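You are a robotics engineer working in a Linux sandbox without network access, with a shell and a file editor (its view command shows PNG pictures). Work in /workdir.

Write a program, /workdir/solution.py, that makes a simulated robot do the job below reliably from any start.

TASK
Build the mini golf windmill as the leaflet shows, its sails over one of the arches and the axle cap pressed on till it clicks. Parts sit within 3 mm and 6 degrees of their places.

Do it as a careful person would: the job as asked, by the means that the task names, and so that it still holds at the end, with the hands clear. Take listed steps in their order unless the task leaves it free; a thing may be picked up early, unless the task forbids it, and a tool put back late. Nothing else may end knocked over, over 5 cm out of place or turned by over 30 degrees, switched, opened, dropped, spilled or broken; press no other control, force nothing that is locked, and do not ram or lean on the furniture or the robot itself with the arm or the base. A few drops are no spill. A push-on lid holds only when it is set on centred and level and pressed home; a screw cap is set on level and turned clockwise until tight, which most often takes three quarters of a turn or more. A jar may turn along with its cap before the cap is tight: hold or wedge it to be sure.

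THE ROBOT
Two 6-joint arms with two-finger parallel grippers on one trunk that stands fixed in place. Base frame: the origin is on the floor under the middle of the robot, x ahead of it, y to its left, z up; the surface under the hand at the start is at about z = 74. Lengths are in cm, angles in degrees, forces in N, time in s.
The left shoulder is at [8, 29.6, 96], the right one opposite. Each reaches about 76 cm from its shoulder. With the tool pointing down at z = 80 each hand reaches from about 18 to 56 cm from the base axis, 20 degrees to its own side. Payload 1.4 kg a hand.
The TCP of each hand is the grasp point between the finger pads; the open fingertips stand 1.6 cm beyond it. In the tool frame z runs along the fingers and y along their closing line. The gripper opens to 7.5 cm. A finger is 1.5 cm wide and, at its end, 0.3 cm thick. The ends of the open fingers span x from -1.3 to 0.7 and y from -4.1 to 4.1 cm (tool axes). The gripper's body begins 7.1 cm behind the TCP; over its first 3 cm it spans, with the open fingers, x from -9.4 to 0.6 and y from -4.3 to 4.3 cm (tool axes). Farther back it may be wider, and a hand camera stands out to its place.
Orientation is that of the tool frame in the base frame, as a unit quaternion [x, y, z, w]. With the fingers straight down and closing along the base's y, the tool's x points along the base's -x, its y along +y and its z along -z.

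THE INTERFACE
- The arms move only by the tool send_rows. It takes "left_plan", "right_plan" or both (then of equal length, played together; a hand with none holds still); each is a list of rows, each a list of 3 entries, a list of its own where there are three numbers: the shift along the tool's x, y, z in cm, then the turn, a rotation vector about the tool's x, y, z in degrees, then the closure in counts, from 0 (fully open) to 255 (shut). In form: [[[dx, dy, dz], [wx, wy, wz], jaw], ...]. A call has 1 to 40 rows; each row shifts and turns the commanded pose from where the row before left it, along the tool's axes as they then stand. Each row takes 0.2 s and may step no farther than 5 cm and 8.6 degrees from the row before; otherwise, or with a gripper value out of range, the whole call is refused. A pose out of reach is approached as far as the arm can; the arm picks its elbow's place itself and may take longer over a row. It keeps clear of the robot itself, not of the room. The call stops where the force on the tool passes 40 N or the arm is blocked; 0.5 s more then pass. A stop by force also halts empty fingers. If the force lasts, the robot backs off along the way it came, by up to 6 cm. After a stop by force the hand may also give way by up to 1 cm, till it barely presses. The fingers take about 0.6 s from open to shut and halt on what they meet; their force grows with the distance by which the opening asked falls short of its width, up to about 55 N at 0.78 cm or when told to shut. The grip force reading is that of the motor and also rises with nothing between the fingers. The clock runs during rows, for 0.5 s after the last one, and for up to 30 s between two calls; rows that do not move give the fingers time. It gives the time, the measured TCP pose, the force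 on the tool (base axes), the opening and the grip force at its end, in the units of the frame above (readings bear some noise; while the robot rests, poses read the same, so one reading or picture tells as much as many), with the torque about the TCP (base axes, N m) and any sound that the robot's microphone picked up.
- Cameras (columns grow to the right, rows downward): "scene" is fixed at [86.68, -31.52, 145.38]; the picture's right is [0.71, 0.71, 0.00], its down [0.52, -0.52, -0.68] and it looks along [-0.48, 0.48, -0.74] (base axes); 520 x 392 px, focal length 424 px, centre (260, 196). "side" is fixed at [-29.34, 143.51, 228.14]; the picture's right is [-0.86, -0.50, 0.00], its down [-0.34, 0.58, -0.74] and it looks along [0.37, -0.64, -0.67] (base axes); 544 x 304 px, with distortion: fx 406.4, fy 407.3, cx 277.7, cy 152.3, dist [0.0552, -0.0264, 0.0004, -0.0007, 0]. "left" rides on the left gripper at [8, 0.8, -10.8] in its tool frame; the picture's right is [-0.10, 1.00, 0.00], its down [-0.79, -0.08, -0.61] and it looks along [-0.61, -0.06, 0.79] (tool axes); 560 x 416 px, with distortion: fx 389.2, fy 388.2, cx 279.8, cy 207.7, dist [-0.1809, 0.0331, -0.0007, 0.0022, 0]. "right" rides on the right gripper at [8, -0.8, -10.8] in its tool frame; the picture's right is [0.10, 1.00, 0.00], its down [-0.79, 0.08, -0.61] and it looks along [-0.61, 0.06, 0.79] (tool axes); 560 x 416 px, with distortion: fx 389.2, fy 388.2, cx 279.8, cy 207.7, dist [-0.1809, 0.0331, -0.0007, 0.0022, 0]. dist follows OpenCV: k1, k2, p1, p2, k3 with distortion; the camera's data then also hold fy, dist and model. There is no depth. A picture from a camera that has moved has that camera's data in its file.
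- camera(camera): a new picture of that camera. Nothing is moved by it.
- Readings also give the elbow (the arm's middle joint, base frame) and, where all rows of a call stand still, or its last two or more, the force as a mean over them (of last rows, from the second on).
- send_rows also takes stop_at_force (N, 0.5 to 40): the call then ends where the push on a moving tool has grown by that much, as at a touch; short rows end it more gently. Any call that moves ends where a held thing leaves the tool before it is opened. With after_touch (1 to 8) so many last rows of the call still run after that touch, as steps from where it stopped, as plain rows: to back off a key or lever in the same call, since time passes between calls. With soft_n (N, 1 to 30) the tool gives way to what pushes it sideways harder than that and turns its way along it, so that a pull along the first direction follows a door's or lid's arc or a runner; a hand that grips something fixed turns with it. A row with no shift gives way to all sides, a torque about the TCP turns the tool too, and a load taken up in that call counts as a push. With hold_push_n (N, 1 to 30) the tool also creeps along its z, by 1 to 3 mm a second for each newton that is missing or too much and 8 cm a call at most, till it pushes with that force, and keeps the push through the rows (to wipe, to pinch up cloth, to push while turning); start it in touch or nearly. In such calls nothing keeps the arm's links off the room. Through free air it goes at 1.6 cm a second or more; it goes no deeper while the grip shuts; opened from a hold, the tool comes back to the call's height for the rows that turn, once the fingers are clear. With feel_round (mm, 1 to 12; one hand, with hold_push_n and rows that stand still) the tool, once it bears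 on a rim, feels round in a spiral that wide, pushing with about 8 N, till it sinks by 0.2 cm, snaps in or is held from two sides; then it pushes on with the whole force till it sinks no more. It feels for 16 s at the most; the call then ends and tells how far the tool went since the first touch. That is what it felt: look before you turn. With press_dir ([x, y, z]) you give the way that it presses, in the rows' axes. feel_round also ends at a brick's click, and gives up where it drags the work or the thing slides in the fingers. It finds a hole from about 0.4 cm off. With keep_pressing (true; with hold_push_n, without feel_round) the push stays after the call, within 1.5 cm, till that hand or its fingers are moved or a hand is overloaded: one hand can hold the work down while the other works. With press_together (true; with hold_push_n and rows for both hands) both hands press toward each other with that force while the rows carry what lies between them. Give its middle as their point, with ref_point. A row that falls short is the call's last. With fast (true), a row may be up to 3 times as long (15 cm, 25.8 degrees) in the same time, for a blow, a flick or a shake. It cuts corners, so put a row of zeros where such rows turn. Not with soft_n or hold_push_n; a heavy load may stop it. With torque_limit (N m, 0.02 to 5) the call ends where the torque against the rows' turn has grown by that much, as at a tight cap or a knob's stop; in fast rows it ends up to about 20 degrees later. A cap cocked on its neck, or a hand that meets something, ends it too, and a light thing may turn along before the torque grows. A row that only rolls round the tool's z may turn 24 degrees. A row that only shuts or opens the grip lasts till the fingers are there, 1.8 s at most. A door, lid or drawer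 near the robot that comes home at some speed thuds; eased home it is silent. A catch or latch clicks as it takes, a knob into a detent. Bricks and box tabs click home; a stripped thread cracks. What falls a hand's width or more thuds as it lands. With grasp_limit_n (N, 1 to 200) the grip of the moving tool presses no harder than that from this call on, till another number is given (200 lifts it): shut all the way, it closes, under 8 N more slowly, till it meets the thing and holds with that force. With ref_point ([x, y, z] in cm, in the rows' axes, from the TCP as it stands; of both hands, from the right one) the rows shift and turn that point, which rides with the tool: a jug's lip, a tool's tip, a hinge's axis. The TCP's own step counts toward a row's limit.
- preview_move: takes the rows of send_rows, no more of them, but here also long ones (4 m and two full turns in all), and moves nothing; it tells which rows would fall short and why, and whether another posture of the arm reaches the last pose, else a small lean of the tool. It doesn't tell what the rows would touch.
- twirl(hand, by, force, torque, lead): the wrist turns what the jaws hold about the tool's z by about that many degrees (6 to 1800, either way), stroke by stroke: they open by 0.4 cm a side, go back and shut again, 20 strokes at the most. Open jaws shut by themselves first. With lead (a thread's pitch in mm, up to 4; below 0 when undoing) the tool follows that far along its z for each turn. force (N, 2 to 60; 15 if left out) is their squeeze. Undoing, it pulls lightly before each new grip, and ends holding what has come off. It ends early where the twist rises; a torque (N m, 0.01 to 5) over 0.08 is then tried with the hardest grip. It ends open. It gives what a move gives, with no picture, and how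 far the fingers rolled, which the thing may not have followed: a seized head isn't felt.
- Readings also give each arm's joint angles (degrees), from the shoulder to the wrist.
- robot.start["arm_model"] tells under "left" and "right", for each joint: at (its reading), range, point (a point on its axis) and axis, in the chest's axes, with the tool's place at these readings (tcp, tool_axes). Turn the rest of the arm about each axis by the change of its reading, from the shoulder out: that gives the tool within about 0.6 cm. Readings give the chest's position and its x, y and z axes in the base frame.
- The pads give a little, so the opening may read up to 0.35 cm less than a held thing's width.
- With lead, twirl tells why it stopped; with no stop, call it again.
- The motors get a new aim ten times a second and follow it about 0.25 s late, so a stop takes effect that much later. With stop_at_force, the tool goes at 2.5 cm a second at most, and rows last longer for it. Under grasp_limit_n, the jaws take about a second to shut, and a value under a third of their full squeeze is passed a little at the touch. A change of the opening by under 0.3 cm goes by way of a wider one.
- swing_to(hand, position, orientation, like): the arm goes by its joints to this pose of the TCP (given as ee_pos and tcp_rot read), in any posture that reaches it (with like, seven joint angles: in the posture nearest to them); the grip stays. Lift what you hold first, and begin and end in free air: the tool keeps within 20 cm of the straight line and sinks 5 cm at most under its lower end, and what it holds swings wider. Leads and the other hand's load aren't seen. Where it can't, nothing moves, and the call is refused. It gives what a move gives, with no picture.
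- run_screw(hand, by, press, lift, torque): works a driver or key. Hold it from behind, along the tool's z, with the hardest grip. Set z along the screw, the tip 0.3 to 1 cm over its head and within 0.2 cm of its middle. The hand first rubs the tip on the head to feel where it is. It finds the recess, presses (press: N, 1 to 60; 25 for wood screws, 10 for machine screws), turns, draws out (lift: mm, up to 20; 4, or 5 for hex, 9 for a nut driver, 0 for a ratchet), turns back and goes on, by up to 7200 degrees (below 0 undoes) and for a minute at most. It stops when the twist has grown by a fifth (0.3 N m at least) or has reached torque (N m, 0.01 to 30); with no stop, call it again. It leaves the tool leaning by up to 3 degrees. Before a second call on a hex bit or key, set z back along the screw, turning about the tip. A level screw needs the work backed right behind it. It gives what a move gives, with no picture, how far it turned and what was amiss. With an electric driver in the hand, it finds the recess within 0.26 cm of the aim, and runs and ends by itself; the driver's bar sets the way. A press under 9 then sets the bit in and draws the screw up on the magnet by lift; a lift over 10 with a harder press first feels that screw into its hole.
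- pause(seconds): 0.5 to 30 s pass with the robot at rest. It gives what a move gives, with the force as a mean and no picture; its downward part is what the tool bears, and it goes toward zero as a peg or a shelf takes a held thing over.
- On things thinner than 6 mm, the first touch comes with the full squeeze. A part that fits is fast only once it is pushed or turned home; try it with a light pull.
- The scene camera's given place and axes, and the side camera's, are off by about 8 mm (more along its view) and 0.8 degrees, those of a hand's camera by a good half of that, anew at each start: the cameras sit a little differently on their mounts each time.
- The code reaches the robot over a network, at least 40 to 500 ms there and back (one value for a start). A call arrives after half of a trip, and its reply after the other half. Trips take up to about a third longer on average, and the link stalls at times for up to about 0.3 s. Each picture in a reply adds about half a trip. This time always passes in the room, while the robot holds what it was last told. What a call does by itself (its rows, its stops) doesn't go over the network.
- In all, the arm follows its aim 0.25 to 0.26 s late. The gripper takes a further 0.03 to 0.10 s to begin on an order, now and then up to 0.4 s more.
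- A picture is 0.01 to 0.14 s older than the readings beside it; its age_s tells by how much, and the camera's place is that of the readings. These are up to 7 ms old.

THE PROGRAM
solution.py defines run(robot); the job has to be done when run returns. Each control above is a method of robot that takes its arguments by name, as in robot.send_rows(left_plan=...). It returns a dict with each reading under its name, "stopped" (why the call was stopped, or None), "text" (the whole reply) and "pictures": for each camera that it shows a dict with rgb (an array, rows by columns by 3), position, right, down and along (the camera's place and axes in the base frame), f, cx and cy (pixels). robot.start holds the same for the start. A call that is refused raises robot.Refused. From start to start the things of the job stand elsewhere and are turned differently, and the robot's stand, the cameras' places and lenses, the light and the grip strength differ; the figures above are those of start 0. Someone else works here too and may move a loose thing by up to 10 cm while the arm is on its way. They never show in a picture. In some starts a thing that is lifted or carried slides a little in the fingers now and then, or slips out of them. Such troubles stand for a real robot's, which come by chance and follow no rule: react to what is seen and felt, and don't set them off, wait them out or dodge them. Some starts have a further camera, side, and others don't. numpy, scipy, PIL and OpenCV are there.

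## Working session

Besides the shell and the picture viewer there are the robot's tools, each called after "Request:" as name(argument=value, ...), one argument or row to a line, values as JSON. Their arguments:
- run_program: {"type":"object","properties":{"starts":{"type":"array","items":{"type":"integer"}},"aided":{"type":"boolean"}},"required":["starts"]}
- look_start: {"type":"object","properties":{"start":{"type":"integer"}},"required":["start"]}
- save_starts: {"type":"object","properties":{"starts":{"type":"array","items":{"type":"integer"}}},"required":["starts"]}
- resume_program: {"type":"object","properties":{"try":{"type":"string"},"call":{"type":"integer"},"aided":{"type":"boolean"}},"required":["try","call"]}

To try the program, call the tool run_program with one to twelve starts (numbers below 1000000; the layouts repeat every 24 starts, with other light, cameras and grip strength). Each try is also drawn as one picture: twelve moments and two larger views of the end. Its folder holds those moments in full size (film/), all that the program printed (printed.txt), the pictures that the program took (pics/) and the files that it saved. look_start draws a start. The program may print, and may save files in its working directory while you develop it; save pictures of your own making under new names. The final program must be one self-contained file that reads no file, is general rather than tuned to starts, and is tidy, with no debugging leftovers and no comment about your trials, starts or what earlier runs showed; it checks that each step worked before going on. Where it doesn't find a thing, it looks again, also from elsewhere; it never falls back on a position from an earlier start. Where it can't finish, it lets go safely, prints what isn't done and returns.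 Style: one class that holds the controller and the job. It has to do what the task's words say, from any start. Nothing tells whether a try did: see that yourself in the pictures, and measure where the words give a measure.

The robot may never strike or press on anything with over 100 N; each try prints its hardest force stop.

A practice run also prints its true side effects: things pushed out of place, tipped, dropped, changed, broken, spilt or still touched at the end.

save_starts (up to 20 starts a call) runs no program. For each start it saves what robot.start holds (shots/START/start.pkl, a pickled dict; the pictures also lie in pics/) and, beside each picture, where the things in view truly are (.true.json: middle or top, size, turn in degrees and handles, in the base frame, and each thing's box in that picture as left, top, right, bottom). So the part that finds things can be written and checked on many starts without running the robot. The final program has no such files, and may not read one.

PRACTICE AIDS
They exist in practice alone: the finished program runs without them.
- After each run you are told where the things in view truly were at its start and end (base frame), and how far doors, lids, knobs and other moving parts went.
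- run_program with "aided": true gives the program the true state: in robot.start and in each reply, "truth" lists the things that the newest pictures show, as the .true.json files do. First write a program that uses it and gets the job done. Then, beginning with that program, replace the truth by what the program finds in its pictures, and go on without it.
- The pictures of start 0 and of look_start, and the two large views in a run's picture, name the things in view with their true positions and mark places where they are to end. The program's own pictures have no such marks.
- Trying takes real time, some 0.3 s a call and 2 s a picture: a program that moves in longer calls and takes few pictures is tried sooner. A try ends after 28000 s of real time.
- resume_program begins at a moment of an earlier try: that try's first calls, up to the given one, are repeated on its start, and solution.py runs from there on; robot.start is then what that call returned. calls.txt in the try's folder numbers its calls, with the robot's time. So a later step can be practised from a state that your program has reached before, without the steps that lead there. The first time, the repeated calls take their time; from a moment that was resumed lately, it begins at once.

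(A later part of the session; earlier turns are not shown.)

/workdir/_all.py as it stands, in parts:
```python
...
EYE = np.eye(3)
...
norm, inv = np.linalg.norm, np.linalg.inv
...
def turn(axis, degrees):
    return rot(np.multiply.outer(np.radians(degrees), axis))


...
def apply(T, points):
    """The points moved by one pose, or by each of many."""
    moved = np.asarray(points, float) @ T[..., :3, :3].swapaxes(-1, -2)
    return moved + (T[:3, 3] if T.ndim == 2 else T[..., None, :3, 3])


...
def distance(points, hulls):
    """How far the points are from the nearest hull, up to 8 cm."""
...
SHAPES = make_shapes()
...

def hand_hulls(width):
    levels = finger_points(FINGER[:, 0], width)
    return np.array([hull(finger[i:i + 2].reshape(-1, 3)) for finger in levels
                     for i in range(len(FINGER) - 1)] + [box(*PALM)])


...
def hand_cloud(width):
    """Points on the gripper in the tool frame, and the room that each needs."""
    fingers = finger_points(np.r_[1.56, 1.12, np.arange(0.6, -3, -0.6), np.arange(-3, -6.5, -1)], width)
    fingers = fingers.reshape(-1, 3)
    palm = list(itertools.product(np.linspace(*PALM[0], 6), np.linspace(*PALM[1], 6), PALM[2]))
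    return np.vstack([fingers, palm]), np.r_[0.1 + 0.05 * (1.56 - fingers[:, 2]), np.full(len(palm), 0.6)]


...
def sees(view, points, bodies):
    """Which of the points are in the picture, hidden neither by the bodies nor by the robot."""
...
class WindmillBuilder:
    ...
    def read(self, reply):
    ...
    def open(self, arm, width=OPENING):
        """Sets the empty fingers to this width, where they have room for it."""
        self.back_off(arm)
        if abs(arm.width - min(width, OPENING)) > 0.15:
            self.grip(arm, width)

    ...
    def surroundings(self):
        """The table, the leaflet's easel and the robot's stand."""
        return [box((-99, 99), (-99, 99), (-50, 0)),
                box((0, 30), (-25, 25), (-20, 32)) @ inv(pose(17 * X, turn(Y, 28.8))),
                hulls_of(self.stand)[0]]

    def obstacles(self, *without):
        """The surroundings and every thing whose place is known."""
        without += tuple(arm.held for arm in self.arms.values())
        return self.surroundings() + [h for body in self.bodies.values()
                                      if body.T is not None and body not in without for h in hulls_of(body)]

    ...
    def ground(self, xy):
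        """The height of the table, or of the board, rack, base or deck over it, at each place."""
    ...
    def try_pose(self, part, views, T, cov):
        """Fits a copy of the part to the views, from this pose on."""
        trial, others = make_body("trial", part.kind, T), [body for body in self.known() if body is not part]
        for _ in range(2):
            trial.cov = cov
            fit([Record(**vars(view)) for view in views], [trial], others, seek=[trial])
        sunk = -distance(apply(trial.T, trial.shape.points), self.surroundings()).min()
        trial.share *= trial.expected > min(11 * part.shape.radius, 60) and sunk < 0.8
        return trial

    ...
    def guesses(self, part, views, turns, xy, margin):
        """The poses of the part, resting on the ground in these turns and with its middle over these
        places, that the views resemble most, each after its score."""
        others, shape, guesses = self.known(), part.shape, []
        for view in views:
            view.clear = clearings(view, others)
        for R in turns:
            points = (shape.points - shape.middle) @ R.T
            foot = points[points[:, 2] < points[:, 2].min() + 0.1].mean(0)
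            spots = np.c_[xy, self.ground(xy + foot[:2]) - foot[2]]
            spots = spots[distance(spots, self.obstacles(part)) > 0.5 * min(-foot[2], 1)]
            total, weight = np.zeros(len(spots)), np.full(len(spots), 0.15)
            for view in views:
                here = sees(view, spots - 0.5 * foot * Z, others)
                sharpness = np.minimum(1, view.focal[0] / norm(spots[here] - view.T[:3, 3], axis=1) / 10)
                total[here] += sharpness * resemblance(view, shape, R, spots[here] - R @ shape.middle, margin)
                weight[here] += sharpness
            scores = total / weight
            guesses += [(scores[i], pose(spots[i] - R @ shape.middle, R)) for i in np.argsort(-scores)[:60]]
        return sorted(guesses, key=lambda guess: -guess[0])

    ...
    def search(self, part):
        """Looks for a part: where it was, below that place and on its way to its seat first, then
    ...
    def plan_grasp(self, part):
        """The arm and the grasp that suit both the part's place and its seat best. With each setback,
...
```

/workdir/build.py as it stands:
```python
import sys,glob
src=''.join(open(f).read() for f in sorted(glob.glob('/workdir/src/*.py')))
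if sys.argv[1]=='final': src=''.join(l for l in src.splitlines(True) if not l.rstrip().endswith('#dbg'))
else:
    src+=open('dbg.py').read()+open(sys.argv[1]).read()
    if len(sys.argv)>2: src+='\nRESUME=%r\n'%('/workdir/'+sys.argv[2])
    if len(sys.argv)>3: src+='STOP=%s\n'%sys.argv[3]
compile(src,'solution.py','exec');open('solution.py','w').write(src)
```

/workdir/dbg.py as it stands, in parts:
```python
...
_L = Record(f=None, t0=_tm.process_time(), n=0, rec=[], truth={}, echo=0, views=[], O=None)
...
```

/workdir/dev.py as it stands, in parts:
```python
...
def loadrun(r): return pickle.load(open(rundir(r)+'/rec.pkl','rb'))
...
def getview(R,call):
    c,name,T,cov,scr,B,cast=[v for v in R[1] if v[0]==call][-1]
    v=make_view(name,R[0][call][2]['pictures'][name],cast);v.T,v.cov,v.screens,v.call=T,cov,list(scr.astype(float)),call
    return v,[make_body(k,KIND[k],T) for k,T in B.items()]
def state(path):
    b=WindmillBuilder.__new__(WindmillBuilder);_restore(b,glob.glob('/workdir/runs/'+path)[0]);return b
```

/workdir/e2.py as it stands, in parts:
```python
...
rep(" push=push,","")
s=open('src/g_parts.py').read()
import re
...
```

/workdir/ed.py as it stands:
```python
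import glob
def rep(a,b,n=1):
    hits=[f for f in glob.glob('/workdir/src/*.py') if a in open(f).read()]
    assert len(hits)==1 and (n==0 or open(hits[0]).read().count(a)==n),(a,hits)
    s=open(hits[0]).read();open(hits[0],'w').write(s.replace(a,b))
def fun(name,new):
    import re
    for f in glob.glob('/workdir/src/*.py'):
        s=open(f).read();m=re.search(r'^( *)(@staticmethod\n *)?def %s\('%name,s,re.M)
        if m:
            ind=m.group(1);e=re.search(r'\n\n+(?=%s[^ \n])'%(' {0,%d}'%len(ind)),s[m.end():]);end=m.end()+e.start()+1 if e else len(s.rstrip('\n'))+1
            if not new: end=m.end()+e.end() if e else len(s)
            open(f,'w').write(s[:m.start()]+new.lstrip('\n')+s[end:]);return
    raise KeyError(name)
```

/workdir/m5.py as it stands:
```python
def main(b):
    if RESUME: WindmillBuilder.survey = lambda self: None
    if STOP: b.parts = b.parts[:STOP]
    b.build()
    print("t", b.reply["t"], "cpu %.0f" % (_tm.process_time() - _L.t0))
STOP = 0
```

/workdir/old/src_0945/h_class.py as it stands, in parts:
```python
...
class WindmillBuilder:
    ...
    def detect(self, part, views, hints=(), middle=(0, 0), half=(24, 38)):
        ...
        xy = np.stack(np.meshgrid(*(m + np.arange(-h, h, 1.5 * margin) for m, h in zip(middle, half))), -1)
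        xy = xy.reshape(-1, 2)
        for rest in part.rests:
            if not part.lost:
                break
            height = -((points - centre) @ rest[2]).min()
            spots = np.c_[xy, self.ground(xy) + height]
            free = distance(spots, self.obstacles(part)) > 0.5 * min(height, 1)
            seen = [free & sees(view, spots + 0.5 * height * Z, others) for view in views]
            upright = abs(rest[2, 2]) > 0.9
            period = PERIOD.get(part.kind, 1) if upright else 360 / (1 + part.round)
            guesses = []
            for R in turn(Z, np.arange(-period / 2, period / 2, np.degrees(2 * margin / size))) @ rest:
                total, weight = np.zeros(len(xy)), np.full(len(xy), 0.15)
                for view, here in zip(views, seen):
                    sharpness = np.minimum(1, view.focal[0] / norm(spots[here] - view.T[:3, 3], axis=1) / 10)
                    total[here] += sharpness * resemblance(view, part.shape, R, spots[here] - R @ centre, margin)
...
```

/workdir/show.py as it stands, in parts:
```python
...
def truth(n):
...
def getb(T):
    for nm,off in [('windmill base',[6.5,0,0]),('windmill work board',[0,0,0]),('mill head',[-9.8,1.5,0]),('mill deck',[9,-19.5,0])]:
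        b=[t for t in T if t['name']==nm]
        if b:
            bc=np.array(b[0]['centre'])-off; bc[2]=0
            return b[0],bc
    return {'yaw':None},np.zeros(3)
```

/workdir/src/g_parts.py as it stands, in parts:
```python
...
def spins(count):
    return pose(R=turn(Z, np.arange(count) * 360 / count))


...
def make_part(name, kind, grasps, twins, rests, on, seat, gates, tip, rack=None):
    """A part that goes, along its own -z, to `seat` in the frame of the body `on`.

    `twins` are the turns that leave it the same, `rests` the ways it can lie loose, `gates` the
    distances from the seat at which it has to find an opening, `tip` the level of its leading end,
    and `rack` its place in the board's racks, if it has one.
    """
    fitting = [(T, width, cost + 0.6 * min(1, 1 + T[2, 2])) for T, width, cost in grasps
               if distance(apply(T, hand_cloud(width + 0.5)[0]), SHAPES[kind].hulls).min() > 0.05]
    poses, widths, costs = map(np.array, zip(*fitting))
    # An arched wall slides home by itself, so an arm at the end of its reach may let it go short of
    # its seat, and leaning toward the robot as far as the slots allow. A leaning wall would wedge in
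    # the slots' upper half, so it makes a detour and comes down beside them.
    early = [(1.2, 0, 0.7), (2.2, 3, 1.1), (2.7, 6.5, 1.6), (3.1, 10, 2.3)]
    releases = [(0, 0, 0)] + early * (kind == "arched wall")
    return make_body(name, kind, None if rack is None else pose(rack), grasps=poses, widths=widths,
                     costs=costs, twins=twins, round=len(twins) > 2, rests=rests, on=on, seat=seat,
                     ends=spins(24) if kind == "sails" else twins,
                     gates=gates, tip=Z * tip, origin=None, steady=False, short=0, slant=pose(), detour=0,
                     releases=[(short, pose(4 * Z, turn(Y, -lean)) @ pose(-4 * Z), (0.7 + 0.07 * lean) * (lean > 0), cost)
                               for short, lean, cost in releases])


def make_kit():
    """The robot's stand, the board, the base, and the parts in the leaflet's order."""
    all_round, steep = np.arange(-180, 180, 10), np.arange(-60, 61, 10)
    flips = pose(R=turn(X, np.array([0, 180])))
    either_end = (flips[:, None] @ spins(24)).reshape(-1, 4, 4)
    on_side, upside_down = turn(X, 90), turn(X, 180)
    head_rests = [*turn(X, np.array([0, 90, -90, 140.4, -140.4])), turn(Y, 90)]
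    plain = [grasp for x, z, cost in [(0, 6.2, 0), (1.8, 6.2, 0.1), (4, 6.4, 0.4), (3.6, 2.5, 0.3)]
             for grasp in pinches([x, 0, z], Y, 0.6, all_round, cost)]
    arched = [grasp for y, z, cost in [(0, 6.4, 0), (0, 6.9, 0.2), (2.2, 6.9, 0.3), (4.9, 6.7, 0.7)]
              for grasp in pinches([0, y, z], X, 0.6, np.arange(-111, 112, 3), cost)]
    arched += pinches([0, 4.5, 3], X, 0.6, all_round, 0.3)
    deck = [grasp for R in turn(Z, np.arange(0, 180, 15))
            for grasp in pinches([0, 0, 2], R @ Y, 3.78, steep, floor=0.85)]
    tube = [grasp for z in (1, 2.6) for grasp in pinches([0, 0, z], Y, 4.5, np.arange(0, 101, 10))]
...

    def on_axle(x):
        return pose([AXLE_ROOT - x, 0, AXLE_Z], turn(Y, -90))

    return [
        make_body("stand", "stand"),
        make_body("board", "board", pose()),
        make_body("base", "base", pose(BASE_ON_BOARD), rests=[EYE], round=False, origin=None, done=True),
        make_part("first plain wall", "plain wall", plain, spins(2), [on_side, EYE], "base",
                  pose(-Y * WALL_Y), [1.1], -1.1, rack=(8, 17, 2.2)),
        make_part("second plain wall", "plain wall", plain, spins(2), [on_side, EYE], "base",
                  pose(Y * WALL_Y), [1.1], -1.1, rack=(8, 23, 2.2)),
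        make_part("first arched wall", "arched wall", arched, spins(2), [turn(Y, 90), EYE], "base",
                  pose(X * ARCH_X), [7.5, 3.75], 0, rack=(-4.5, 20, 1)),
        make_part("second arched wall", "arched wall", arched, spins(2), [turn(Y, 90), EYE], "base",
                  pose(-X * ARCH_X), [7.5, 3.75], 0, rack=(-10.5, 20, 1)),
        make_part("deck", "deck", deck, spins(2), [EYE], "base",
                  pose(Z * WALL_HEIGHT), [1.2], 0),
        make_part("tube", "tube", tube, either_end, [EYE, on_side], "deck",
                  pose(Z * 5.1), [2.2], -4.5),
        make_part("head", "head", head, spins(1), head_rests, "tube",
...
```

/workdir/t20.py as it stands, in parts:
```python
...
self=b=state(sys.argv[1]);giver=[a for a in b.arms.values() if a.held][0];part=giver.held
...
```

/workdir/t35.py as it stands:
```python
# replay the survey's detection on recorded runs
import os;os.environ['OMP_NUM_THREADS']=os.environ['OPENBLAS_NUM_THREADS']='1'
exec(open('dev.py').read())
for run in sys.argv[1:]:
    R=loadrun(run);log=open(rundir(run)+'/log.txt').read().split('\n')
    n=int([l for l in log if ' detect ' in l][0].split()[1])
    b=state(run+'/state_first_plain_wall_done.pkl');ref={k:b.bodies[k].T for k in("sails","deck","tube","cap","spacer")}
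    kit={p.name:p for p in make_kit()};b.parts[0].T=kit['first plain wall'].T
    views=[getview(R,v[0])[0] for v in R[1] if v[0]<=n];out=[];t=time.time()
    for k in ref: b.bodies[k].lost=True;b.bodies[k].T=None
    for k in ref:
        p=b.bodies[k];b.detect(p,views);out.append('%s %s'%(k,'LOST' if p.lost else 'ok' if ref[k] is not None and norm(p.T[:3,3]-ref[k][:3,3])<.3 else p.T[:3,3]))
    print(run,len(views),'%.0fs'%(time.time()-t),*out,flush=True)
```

View /workdir/v/a.png

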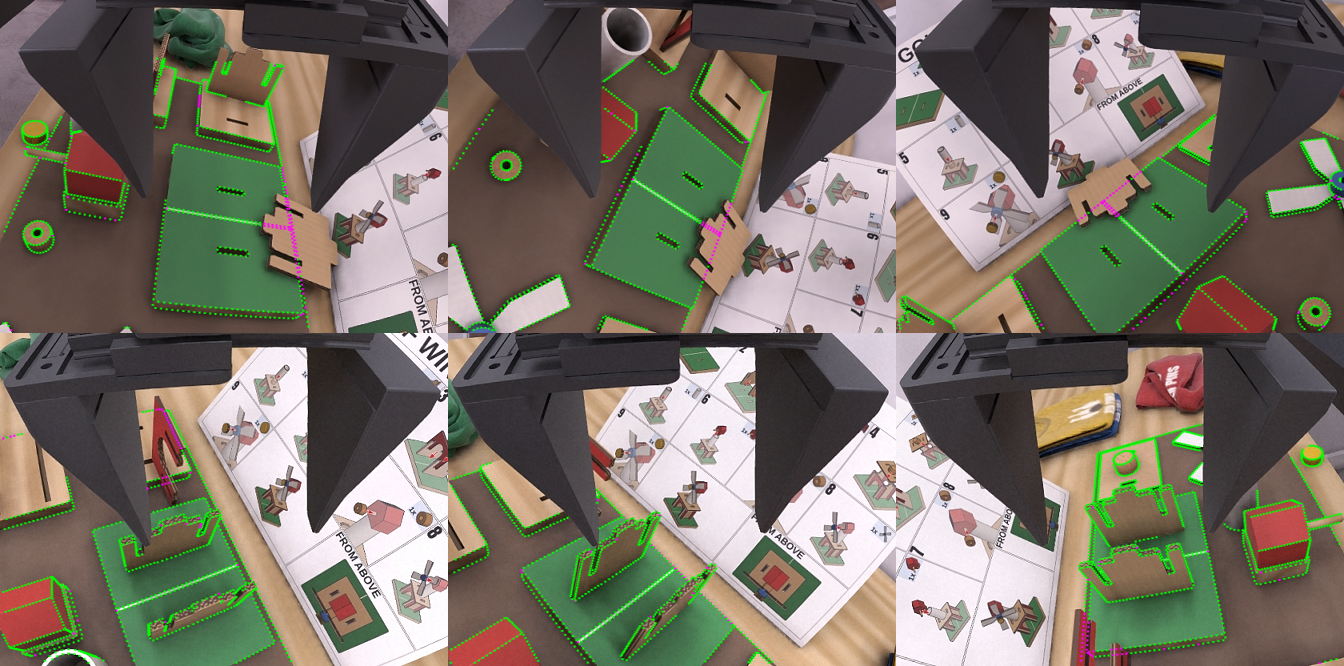

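```bash
cd /workdir && python3 - <<'E'
from ed import *
rep('''        sunk = -distance(apply(trial.T, trial.shape.points), self.surroundings()).min()
        trial.share *= trial.expected > min(11 * part.shape.radius, 60) and sunk < 0.8
''','''        in_the_open = distance(apply(trial.T, [part.shape.middle]), self.surroundings())[0] > -0.8
        trial.share *= in_the_open and trial.expected > min(11 * part.shape.radius, 60)
''')
rep('''            foot = points[points[:, 2] < points[:, 2].min() + 0.1].mean(0)
            spots = np.c_[xy, self.ground(xy + foot[:2]) - foot[2]]
            spots = spots[distance(spots, self.obstacles(part)) > 0.5 * min(-foot[2], 1)]
''','''            height = -points[:, 2].min()
            feet = points[points[:, 2] < 0.1 - height, :2]
            feet = (feet[np.r_[feet.argmin(0), feet.argmax(0)]] + feet.mean(0)) / 2
            spots = np.c_[xy, np.max([self.ground(xy + foot) for foot in feet], 0) + height]
            spots = spots[distance(spots, self.obstacles(part)) > 0.5 * min(height, 1)]
''')
rep("sees(view, spots - 0.5 * foot * Z, others)","sees(view, spots + 0.5 * height * Z, others)")
rep('''    fitting = [(T, width, cost + 0.6 * min(1, 1 + T[2, 2])) for T, width, cost in grasps
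               if distance(apply(T, hand_cloud(width + 0.5)[0]), SHAPES[kind].hulls).min() > 0.05]
''','''    fitting = [(T, width, cost + 0.6 * min(1, 1 + T[2, 2])) for T, width, cost in grasps
               if distance(apply(T, hand_cloud(width + 0.5)[0]), SHAPES[kind].hulls).min() > 0.05
               and distance(apply(inv(T), SHAPES[kind].points), hand_hulls(width + 0.5)).min() > 0.05]
''')
rep('''def hand_hulls(width):''','''@functools.lru_cache
def hand_hulls(width):''')
rep('''    head_rests = [''','''    plain_rests = [on_side, EYE, turn(Y, 90)]
    arched_rests = [turn(Y, 90), EYE, on_side, upside_down]
    head_rests = [''')
s=open('src/g_parts.py').read().replace('spins(2), [on_side, EYE], "base"','spins(2), plain_rests, "base"').replace('spins(2), [turn(Y, 90), EYE], "base"','spins(2), arched_rests, "base"');open('src/g_parts.py','w').write(s)
E
cat > t34.py <<'E'
import os;os.environ['OMP_NUM_THREADS']=os.environ['OPENBLAS_NUM_THREADS']='1'
exec(open('dev.py').read())
run,st,name,hi=sys.argv[1:5]
R=loadrun(run);b=state(run+'/state_trouble_%s.pkl'%st);_L.echo=1
for a in b.arms.values(): a.held=None
p=b.bodies[name]
views=[getview(R,v[0])[0] for v in R[1] if int(st)<v[0]<=int(hi)];print(len(views))
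b.look_around=lambda s:views[:3];b.scan=lambda lean:views[3:]
t=time.time();b.search(p);print('%.0fs'%(time.time()-t));b.plan_grasp(p)
E
(python3 t34.py 034_start10 73 'first plain wall' 130 > /tmp/a.txt 2>&1 &  python3 t34.py 034_start18 264 'first arched wall' 320 > /tmp/b.txt 2>&1; wait); cut -c1-200 /tmp/a.txt /tmp/b.txt;  python3 t34.py 034_start6 594 'head' 609 | cut -c1-160; python3 t3.py 21 6; python3 - <<'E'
exec(open('/workdir/dev.py').read())
for n in range(24):
    T=truth(n);O=getb(T)[1]
    print(n,[(t['centre'][:2]-O[:2]).round(1) for t in T if t['name']=='windmill leaflet'],[t['yaw'] for t in T if t['name']=='windmill leaflet'],[(t['name'][-5:],(t['centre'][:2]-O[:2]).round(1)) for t in T if t['name'] in('tower tube','cork spacer','yellow axle cap','mill deck','sail cross') and (t['centre'][0]-O[0]>11 or abs(t['centre'][1]-O[1])>27)],end=' | ')
print([t['size'] for t in truth(10) if t['name']=='windmill leaflet'])
E
```

```text
13
hints first plain wall | [ 7.2 -1.4  6.3] 0.17/406 | [ 8.1 -0.8  4.7] 0.15/361 | [ 7.7 -1.4  3.6] 0.14/380 | [ 7.6 -0.6  2.8] 0.16/360 | [ 7.8 -0.4  1.1] 0.15/263 | [ 6.5 -3.9  1.5] 0.15/282 | [ 6.9 -
detect first plain wall | [18.1 -2.3  2.3] 0.41 0.95/352
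FOUND first plain wall [18.14 -2.25  2.26] [0.02 0.99 0.1 ] False 
5s
plan first plain wall left 8.61 = 0.57 + 8.04 best 0.57 0.22 [0.   0.81 8.45] [ 0.   -0.87 -0.5 ]
plan first plain wall right 4.47 = 1.27 + 3.20 best 1.27 0.12 [0.   0.81 8.45] [ 0.   -0.87 -0.5 ]
13
hints first arched wall | [ 9.5  1.7 11.4] 0.23/458 | [ 9.4  1.7 11.3] 0.25/460 | [ 9.2  1.4 11.5] 0.24/479 | [9.8 0.9 9.6] 0.20/443 | [10.3  1.4  8. ] 0.17/431 | [9.3 1.  4.9] 0.26/311 | [10.   0.6  
detect first arched wall | [14.7 15.4  2.8] 0.27 0.22/166 | [13.8 12.9  3.4] 0.26 0.32/148 | [12.7 10.5  2.6] 0.25 0.28/191 | [ 6.8 15.4  3.2] 0.24 0.20/201 | [ 7.  13.4  2.6] 0.23 0.22/173
detect first arched wall | [10.6 16.4  2.4] 0.63 0.57/101 | [ 7.6 16.4  2.9] 0.59 0.50/62 | [ 7.9 14.8  1.9] 0.57 0.30/89 | [ 7.1 12.4  2.1] 0.55 0.29/158 | [ 9.7 14.7  3.4] 0.46 0.52/81
leaning | [10.6 16.7  2.6] 0.59/96 | [ 9.2 16.5  3.8] 0.00/58 | [10.  15.2  1.9] 0.56/136 | [10.4 15.   3.3] 0.63/113 | [10.4 15.8  3.4] 0.57/106 | [10.6 16.7  2.6] 0.58/96
detect first arched wall | [ 9.8 20.1  7.5] 0.63 0.63/60 | [ 6.2 11.1  7.5] 0.60 0.28/94 | [ 6.7 11.6  8.4] 0.60 0.32/80 | [ 9.4 17.3  7.6] 0.59 0.61/190 | [ 8.9 18.4  7.5] 0.55 0.53/85
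leaning | [ 9.8 20.5  7.6] 0.00/51 | [ 9.3 20.5  7.5] 0.42/81 | [ 9.2 20.2  7.4] 0.00/49 | [ 9.7 18.8  7.6] 0.57/67 | [10.5 18.6  7.7] 0.50/78 | [ 9.9 20.5  7.6] 0.00/49
detect first arched wall | [ 7.2 15.2  9.5] 0.55 0.30/87 | [ 9.  16.8 10.5] 0.52 0.35/78 | [ 7.1 12.7  9.8] 0.48 0.27/128 | [ 9.8 15.5  9.4] 0.47 0.48/104 | [-3.5 15.1  9.3] 0.43 0.25/168
detect first arched wall | [23.7 -4.6  7.8] 0.54 0.40/180 | [24.2 -7.7  8.1] 0.53 0.30/197 | [21.9 -7.9  8.9] 0.53 0.23/139 | [20.1 -7.1  7.3] 0.53 0.31/177 | [16.5 -7.   5.5] 0.51 0.38/162 | [19.9 -2
leaning | [17.7  0.6  3.8] 0.51/239 | [18.3  0.5  2.8] 0.56/223 | [19.4  0.3  0.9] 0.00/219 | [19.5  2.5  0.7] 0.00/206 | [16.6  0.9  3.2] 0.19/318 | [17.7  1.2  3.8] 0.54/230
hints first arched wall | [10.3  0.5 13.3] 0.15/255 | [10.8  1.1  9. ] 0.16/348 | [9.7 0.3 9.4] 0.22/350 | [10.1  1.1  8.2] 0.16/339 | [9.3 0.9 6.4] 0.23/292 | [9.6 0.9 6.4] 0.24/291 | [10.1  0.5  5.7
detect first arched wall | [ -4.1 -38.6   0.8] 0.31 0.33/342 | [ -4.2 -38.8   0.9] 0.29 0.38/338 | [ -3.5 -37.3   0.2] 0.27 0.38/259 | [ -8.2 -39.   -0.4] 0.27 0.34/346 | [ -3.1 -31.8   0.9] 0.27 0.25
detect first arched wall | [  0.5 -35.6  -0.6] 0.51 0.30/280 | [ 9.6 17.3  1.6] 0.48 0.31/207 | [ -0.9 -34.9  -1.3] 0.48 0.30/367 | [ -0.4 -34.6  -0.2] 0.48 0.26/336 | [ -9.8 -35.7  -1.4] 0.47 0.25/10
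detect first arched wall | [ -3.  -34.9   5.3] 0.56 0.38/276 | [ -0.3 -35.6   4.7] 0.50 0.45/253 | [ 9.  22.9  7.5] 0.50 0.29/345 | [ -3.8 -34.4   4.6] 0.49 0.37/309 | [ -4.5 -31.9   4.7] 0.47 0.26/32
detect first arched wall | [ -0.  -35.4   7.7] 0.48 0.33/261 | [ 9.2 17.8  9.3] 0.44 0.33/266 | [  0.2 -34.7   7.6] 0.43 0.31/376 | [  0.  -34.3   7.4] 0.41 0.27/341 | [  3.9 -37.8   8.5] 0.41 0.50/17
leaning | [  4.5 -37.3   9.1] 0.51/183 | [  4.6 -37.3   9.3] 0.49/180 | [  4.3 -37.3   9. ] 0.49/184 | [  4.7 -37.4   9.6] 0.42/151 | [  3.5 -36.9   9.3] 0.46/184 | [  3.3 -37.5   8.6] 0.43/168
Traceback (most recent call last):
  File "/workdir/t34.py", line 9, in <module>
    t=time.time();b.search(p);print('%.0fs'%(time.time()-t));b.plan_grasp(p)
                  ~~~~~~~~^^^
  File "/workdir/_all.py", line 1497, in search
    raise Trouble(f"the {part.name} can't be found")
RuntimeError: the first arched wall can't be found
3
hints head | [-2.1 -2.  17.4] 0.15/317 | [-2.2 -2.2 15.6] 0.14/319 | [-1.6 -2.4 15.3] 0.10/309 | [-2.1 -2.  13.6] 0.16/300 | [-2.5 -1.8 12. ] 0.15/303 | [-2.  -
detect head | [-6.2 -8.4  2. ] 0.34 0.45/193 | [-6.5 -6.   2.2] 0.29 0.38/224 | [-8.1 -2.5  1.8] 0.28 0.22/217 | [-6.3 -8.1  0.2] 0.28 0.55/166 | [-6.8 -5.3  2.
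leaning | [-6.3 -8.1  0.2] 0.56/165 | [-6.3 -8.1  0.2] 0.56/164 | [-6.3 -8.1  0.2] 0.56/164 | [-6.3 -8.1  0.2] 0.57/164 | [-6.3 -8.1  0.2] 0.56/164 | [-6.3 -8.1
detect head | [-6.6 -5.6  3.1] 0.45 0.97/178
FOUND head [-6.61 -5.64  3.15] [0. 1. 0.] False 
14s
plan head left 4.94 = 1.11 + 3.83 best 0.05 0.16 [0.  0.  3.5] [-0.   -0.98 -0.17]
plan head right 7.37 = 0.12 + 7.25 best 0.04 0.26 [0.  1.5 2. ] [ 0.   -0.98  0.17]
21 [39. -6.] 12s l 40  0.3  l 30  0.1  r 24  0.6  r 21  0.3  r 20  0.1  l 40  0.2  r 21  0.8  r 20  0.6  r 20  0.3  r 20  0.3 
 6 [39.  4.] 13s l 30  0.1  l 20  0.1  l 24  0.6  l 18  0.4  r 30  0.2  l 30  0.1  l 21  1.1  r 20  0.6  r 30  0.2  r 20  0.5 
[210, 210, 620, 620, 266, 44, 319, 14, 42, 22]
0 [] [] [] | 1 [array([29.6, -4.5])] [-99.0] [] | 2 [array([26.6,  4.2])] [-89.0] [] | 3 [] [] [(' tube', array([-11.1,  33.5]))] | 4 [] [] [] | 5 [array([28.5,  1.1])] [-93.0] [] | 6 [array([27.3, -2.2])] [-88.0] [(' tube', array([14.6, 29.3]))] | 7 [] [] [] | 8 [array([27.6, -3.9])] [-93.0] [] | 9 [] [] [] | 10 [array([28.3, -2.9])] [-92.0] [] | 11 [array([28.3, -3.8])] [-96.0] [('pacer', array([-11.1,  30.6])), (' tube', array([13.1, 34.8]))] | 12 [array([29.9,  1.4])] [-97.0] [] | 13 [] [] [] | 14 [] [] [] | 15 [] [] [] | 16 [] [] [] | 17 [array([28.3,  0.4])] [-86.0] [] | 18 [array([28.8,  3.2])] [-88.0] [] | 19 [] [] [('pacer', array([-4.7, 29. ]))] | 20 [] [] [] | 21 [] [] [(' tube', array([17.5, 25.5]))] | 22 [] [] [] | 23 [array([28.8, -3.7])] [-90.0] [] | [[42.0, 19.3, 26.5]]
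```

```bash
cd /workdir && export OMP_NUM_THREADS=1 OPENBLAS_NUM_THREADS=1; (python3 t3.py 0 4 7 11 12 2>/dev/null > /tmp/a.txt &  python3 t35.py 034_start21 034_start6 034_start22 032_start124 > /tmp/b.txt; wait); cat /tmp/a.txt /tmp/b.txt; python3 build.py m5.py
```

```text
 0 [49.  9.] 11s l 40  0.2  l 30  0.1  l 30  2.8  l 36  1.0  r 40  0.8  l 40  0.3  l 42  0.3  l 20  0.5  r 10  0.1  r 10  0.2 
 4 [49.  4.] 10s l 40  0.3  l 30  0.2  l 33  3.0  l 42  0.9  r 40  0.4  l 40  0.2  l 48  0.3  rnan  0.5  r 10  0.1  l  0  0.4 
 7 [49. -6.] 11s l 40  1.4  l 40  0.3  r 63  2.6  r 42  0.8  r 40  0.3  r 40  0.2  r 45  0.3  r 10  0.6  r 10  0.1  r 10  0.2 
11 [ 39. -11.] 11s r 40  0.2  l 30  0.2  r 21  0.4  r 18  0.2  r 20  0.1  l 90  2.5  r 18  0.4  l 10  1.4  r 30  0.3  l 20  0.4 
12 [34.  9.] 15s l 20  0.1  l 10  0.0  l 18  0.4  l 15  0.7  r 30  0.2  r 40  0.2  l 12  0.6  l 20  1.7  r 20  0.3  l 30  0.7 
[210, 210, 620, 620, 266, 44, 319, 14, 42, 22]
034_start21 10 26s sails ok deck ok tube [17.54 25.48  4.78] cap ok spacer ok
034_start6 10 28s sails ok deck ok tube ok cap ok spacer ok
034_start22 10 28s sails ok deck ok tube ok cap ok spacer ok
032_start124 10 30s sails ok deck ok tube ok cap ok spacer ok
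```

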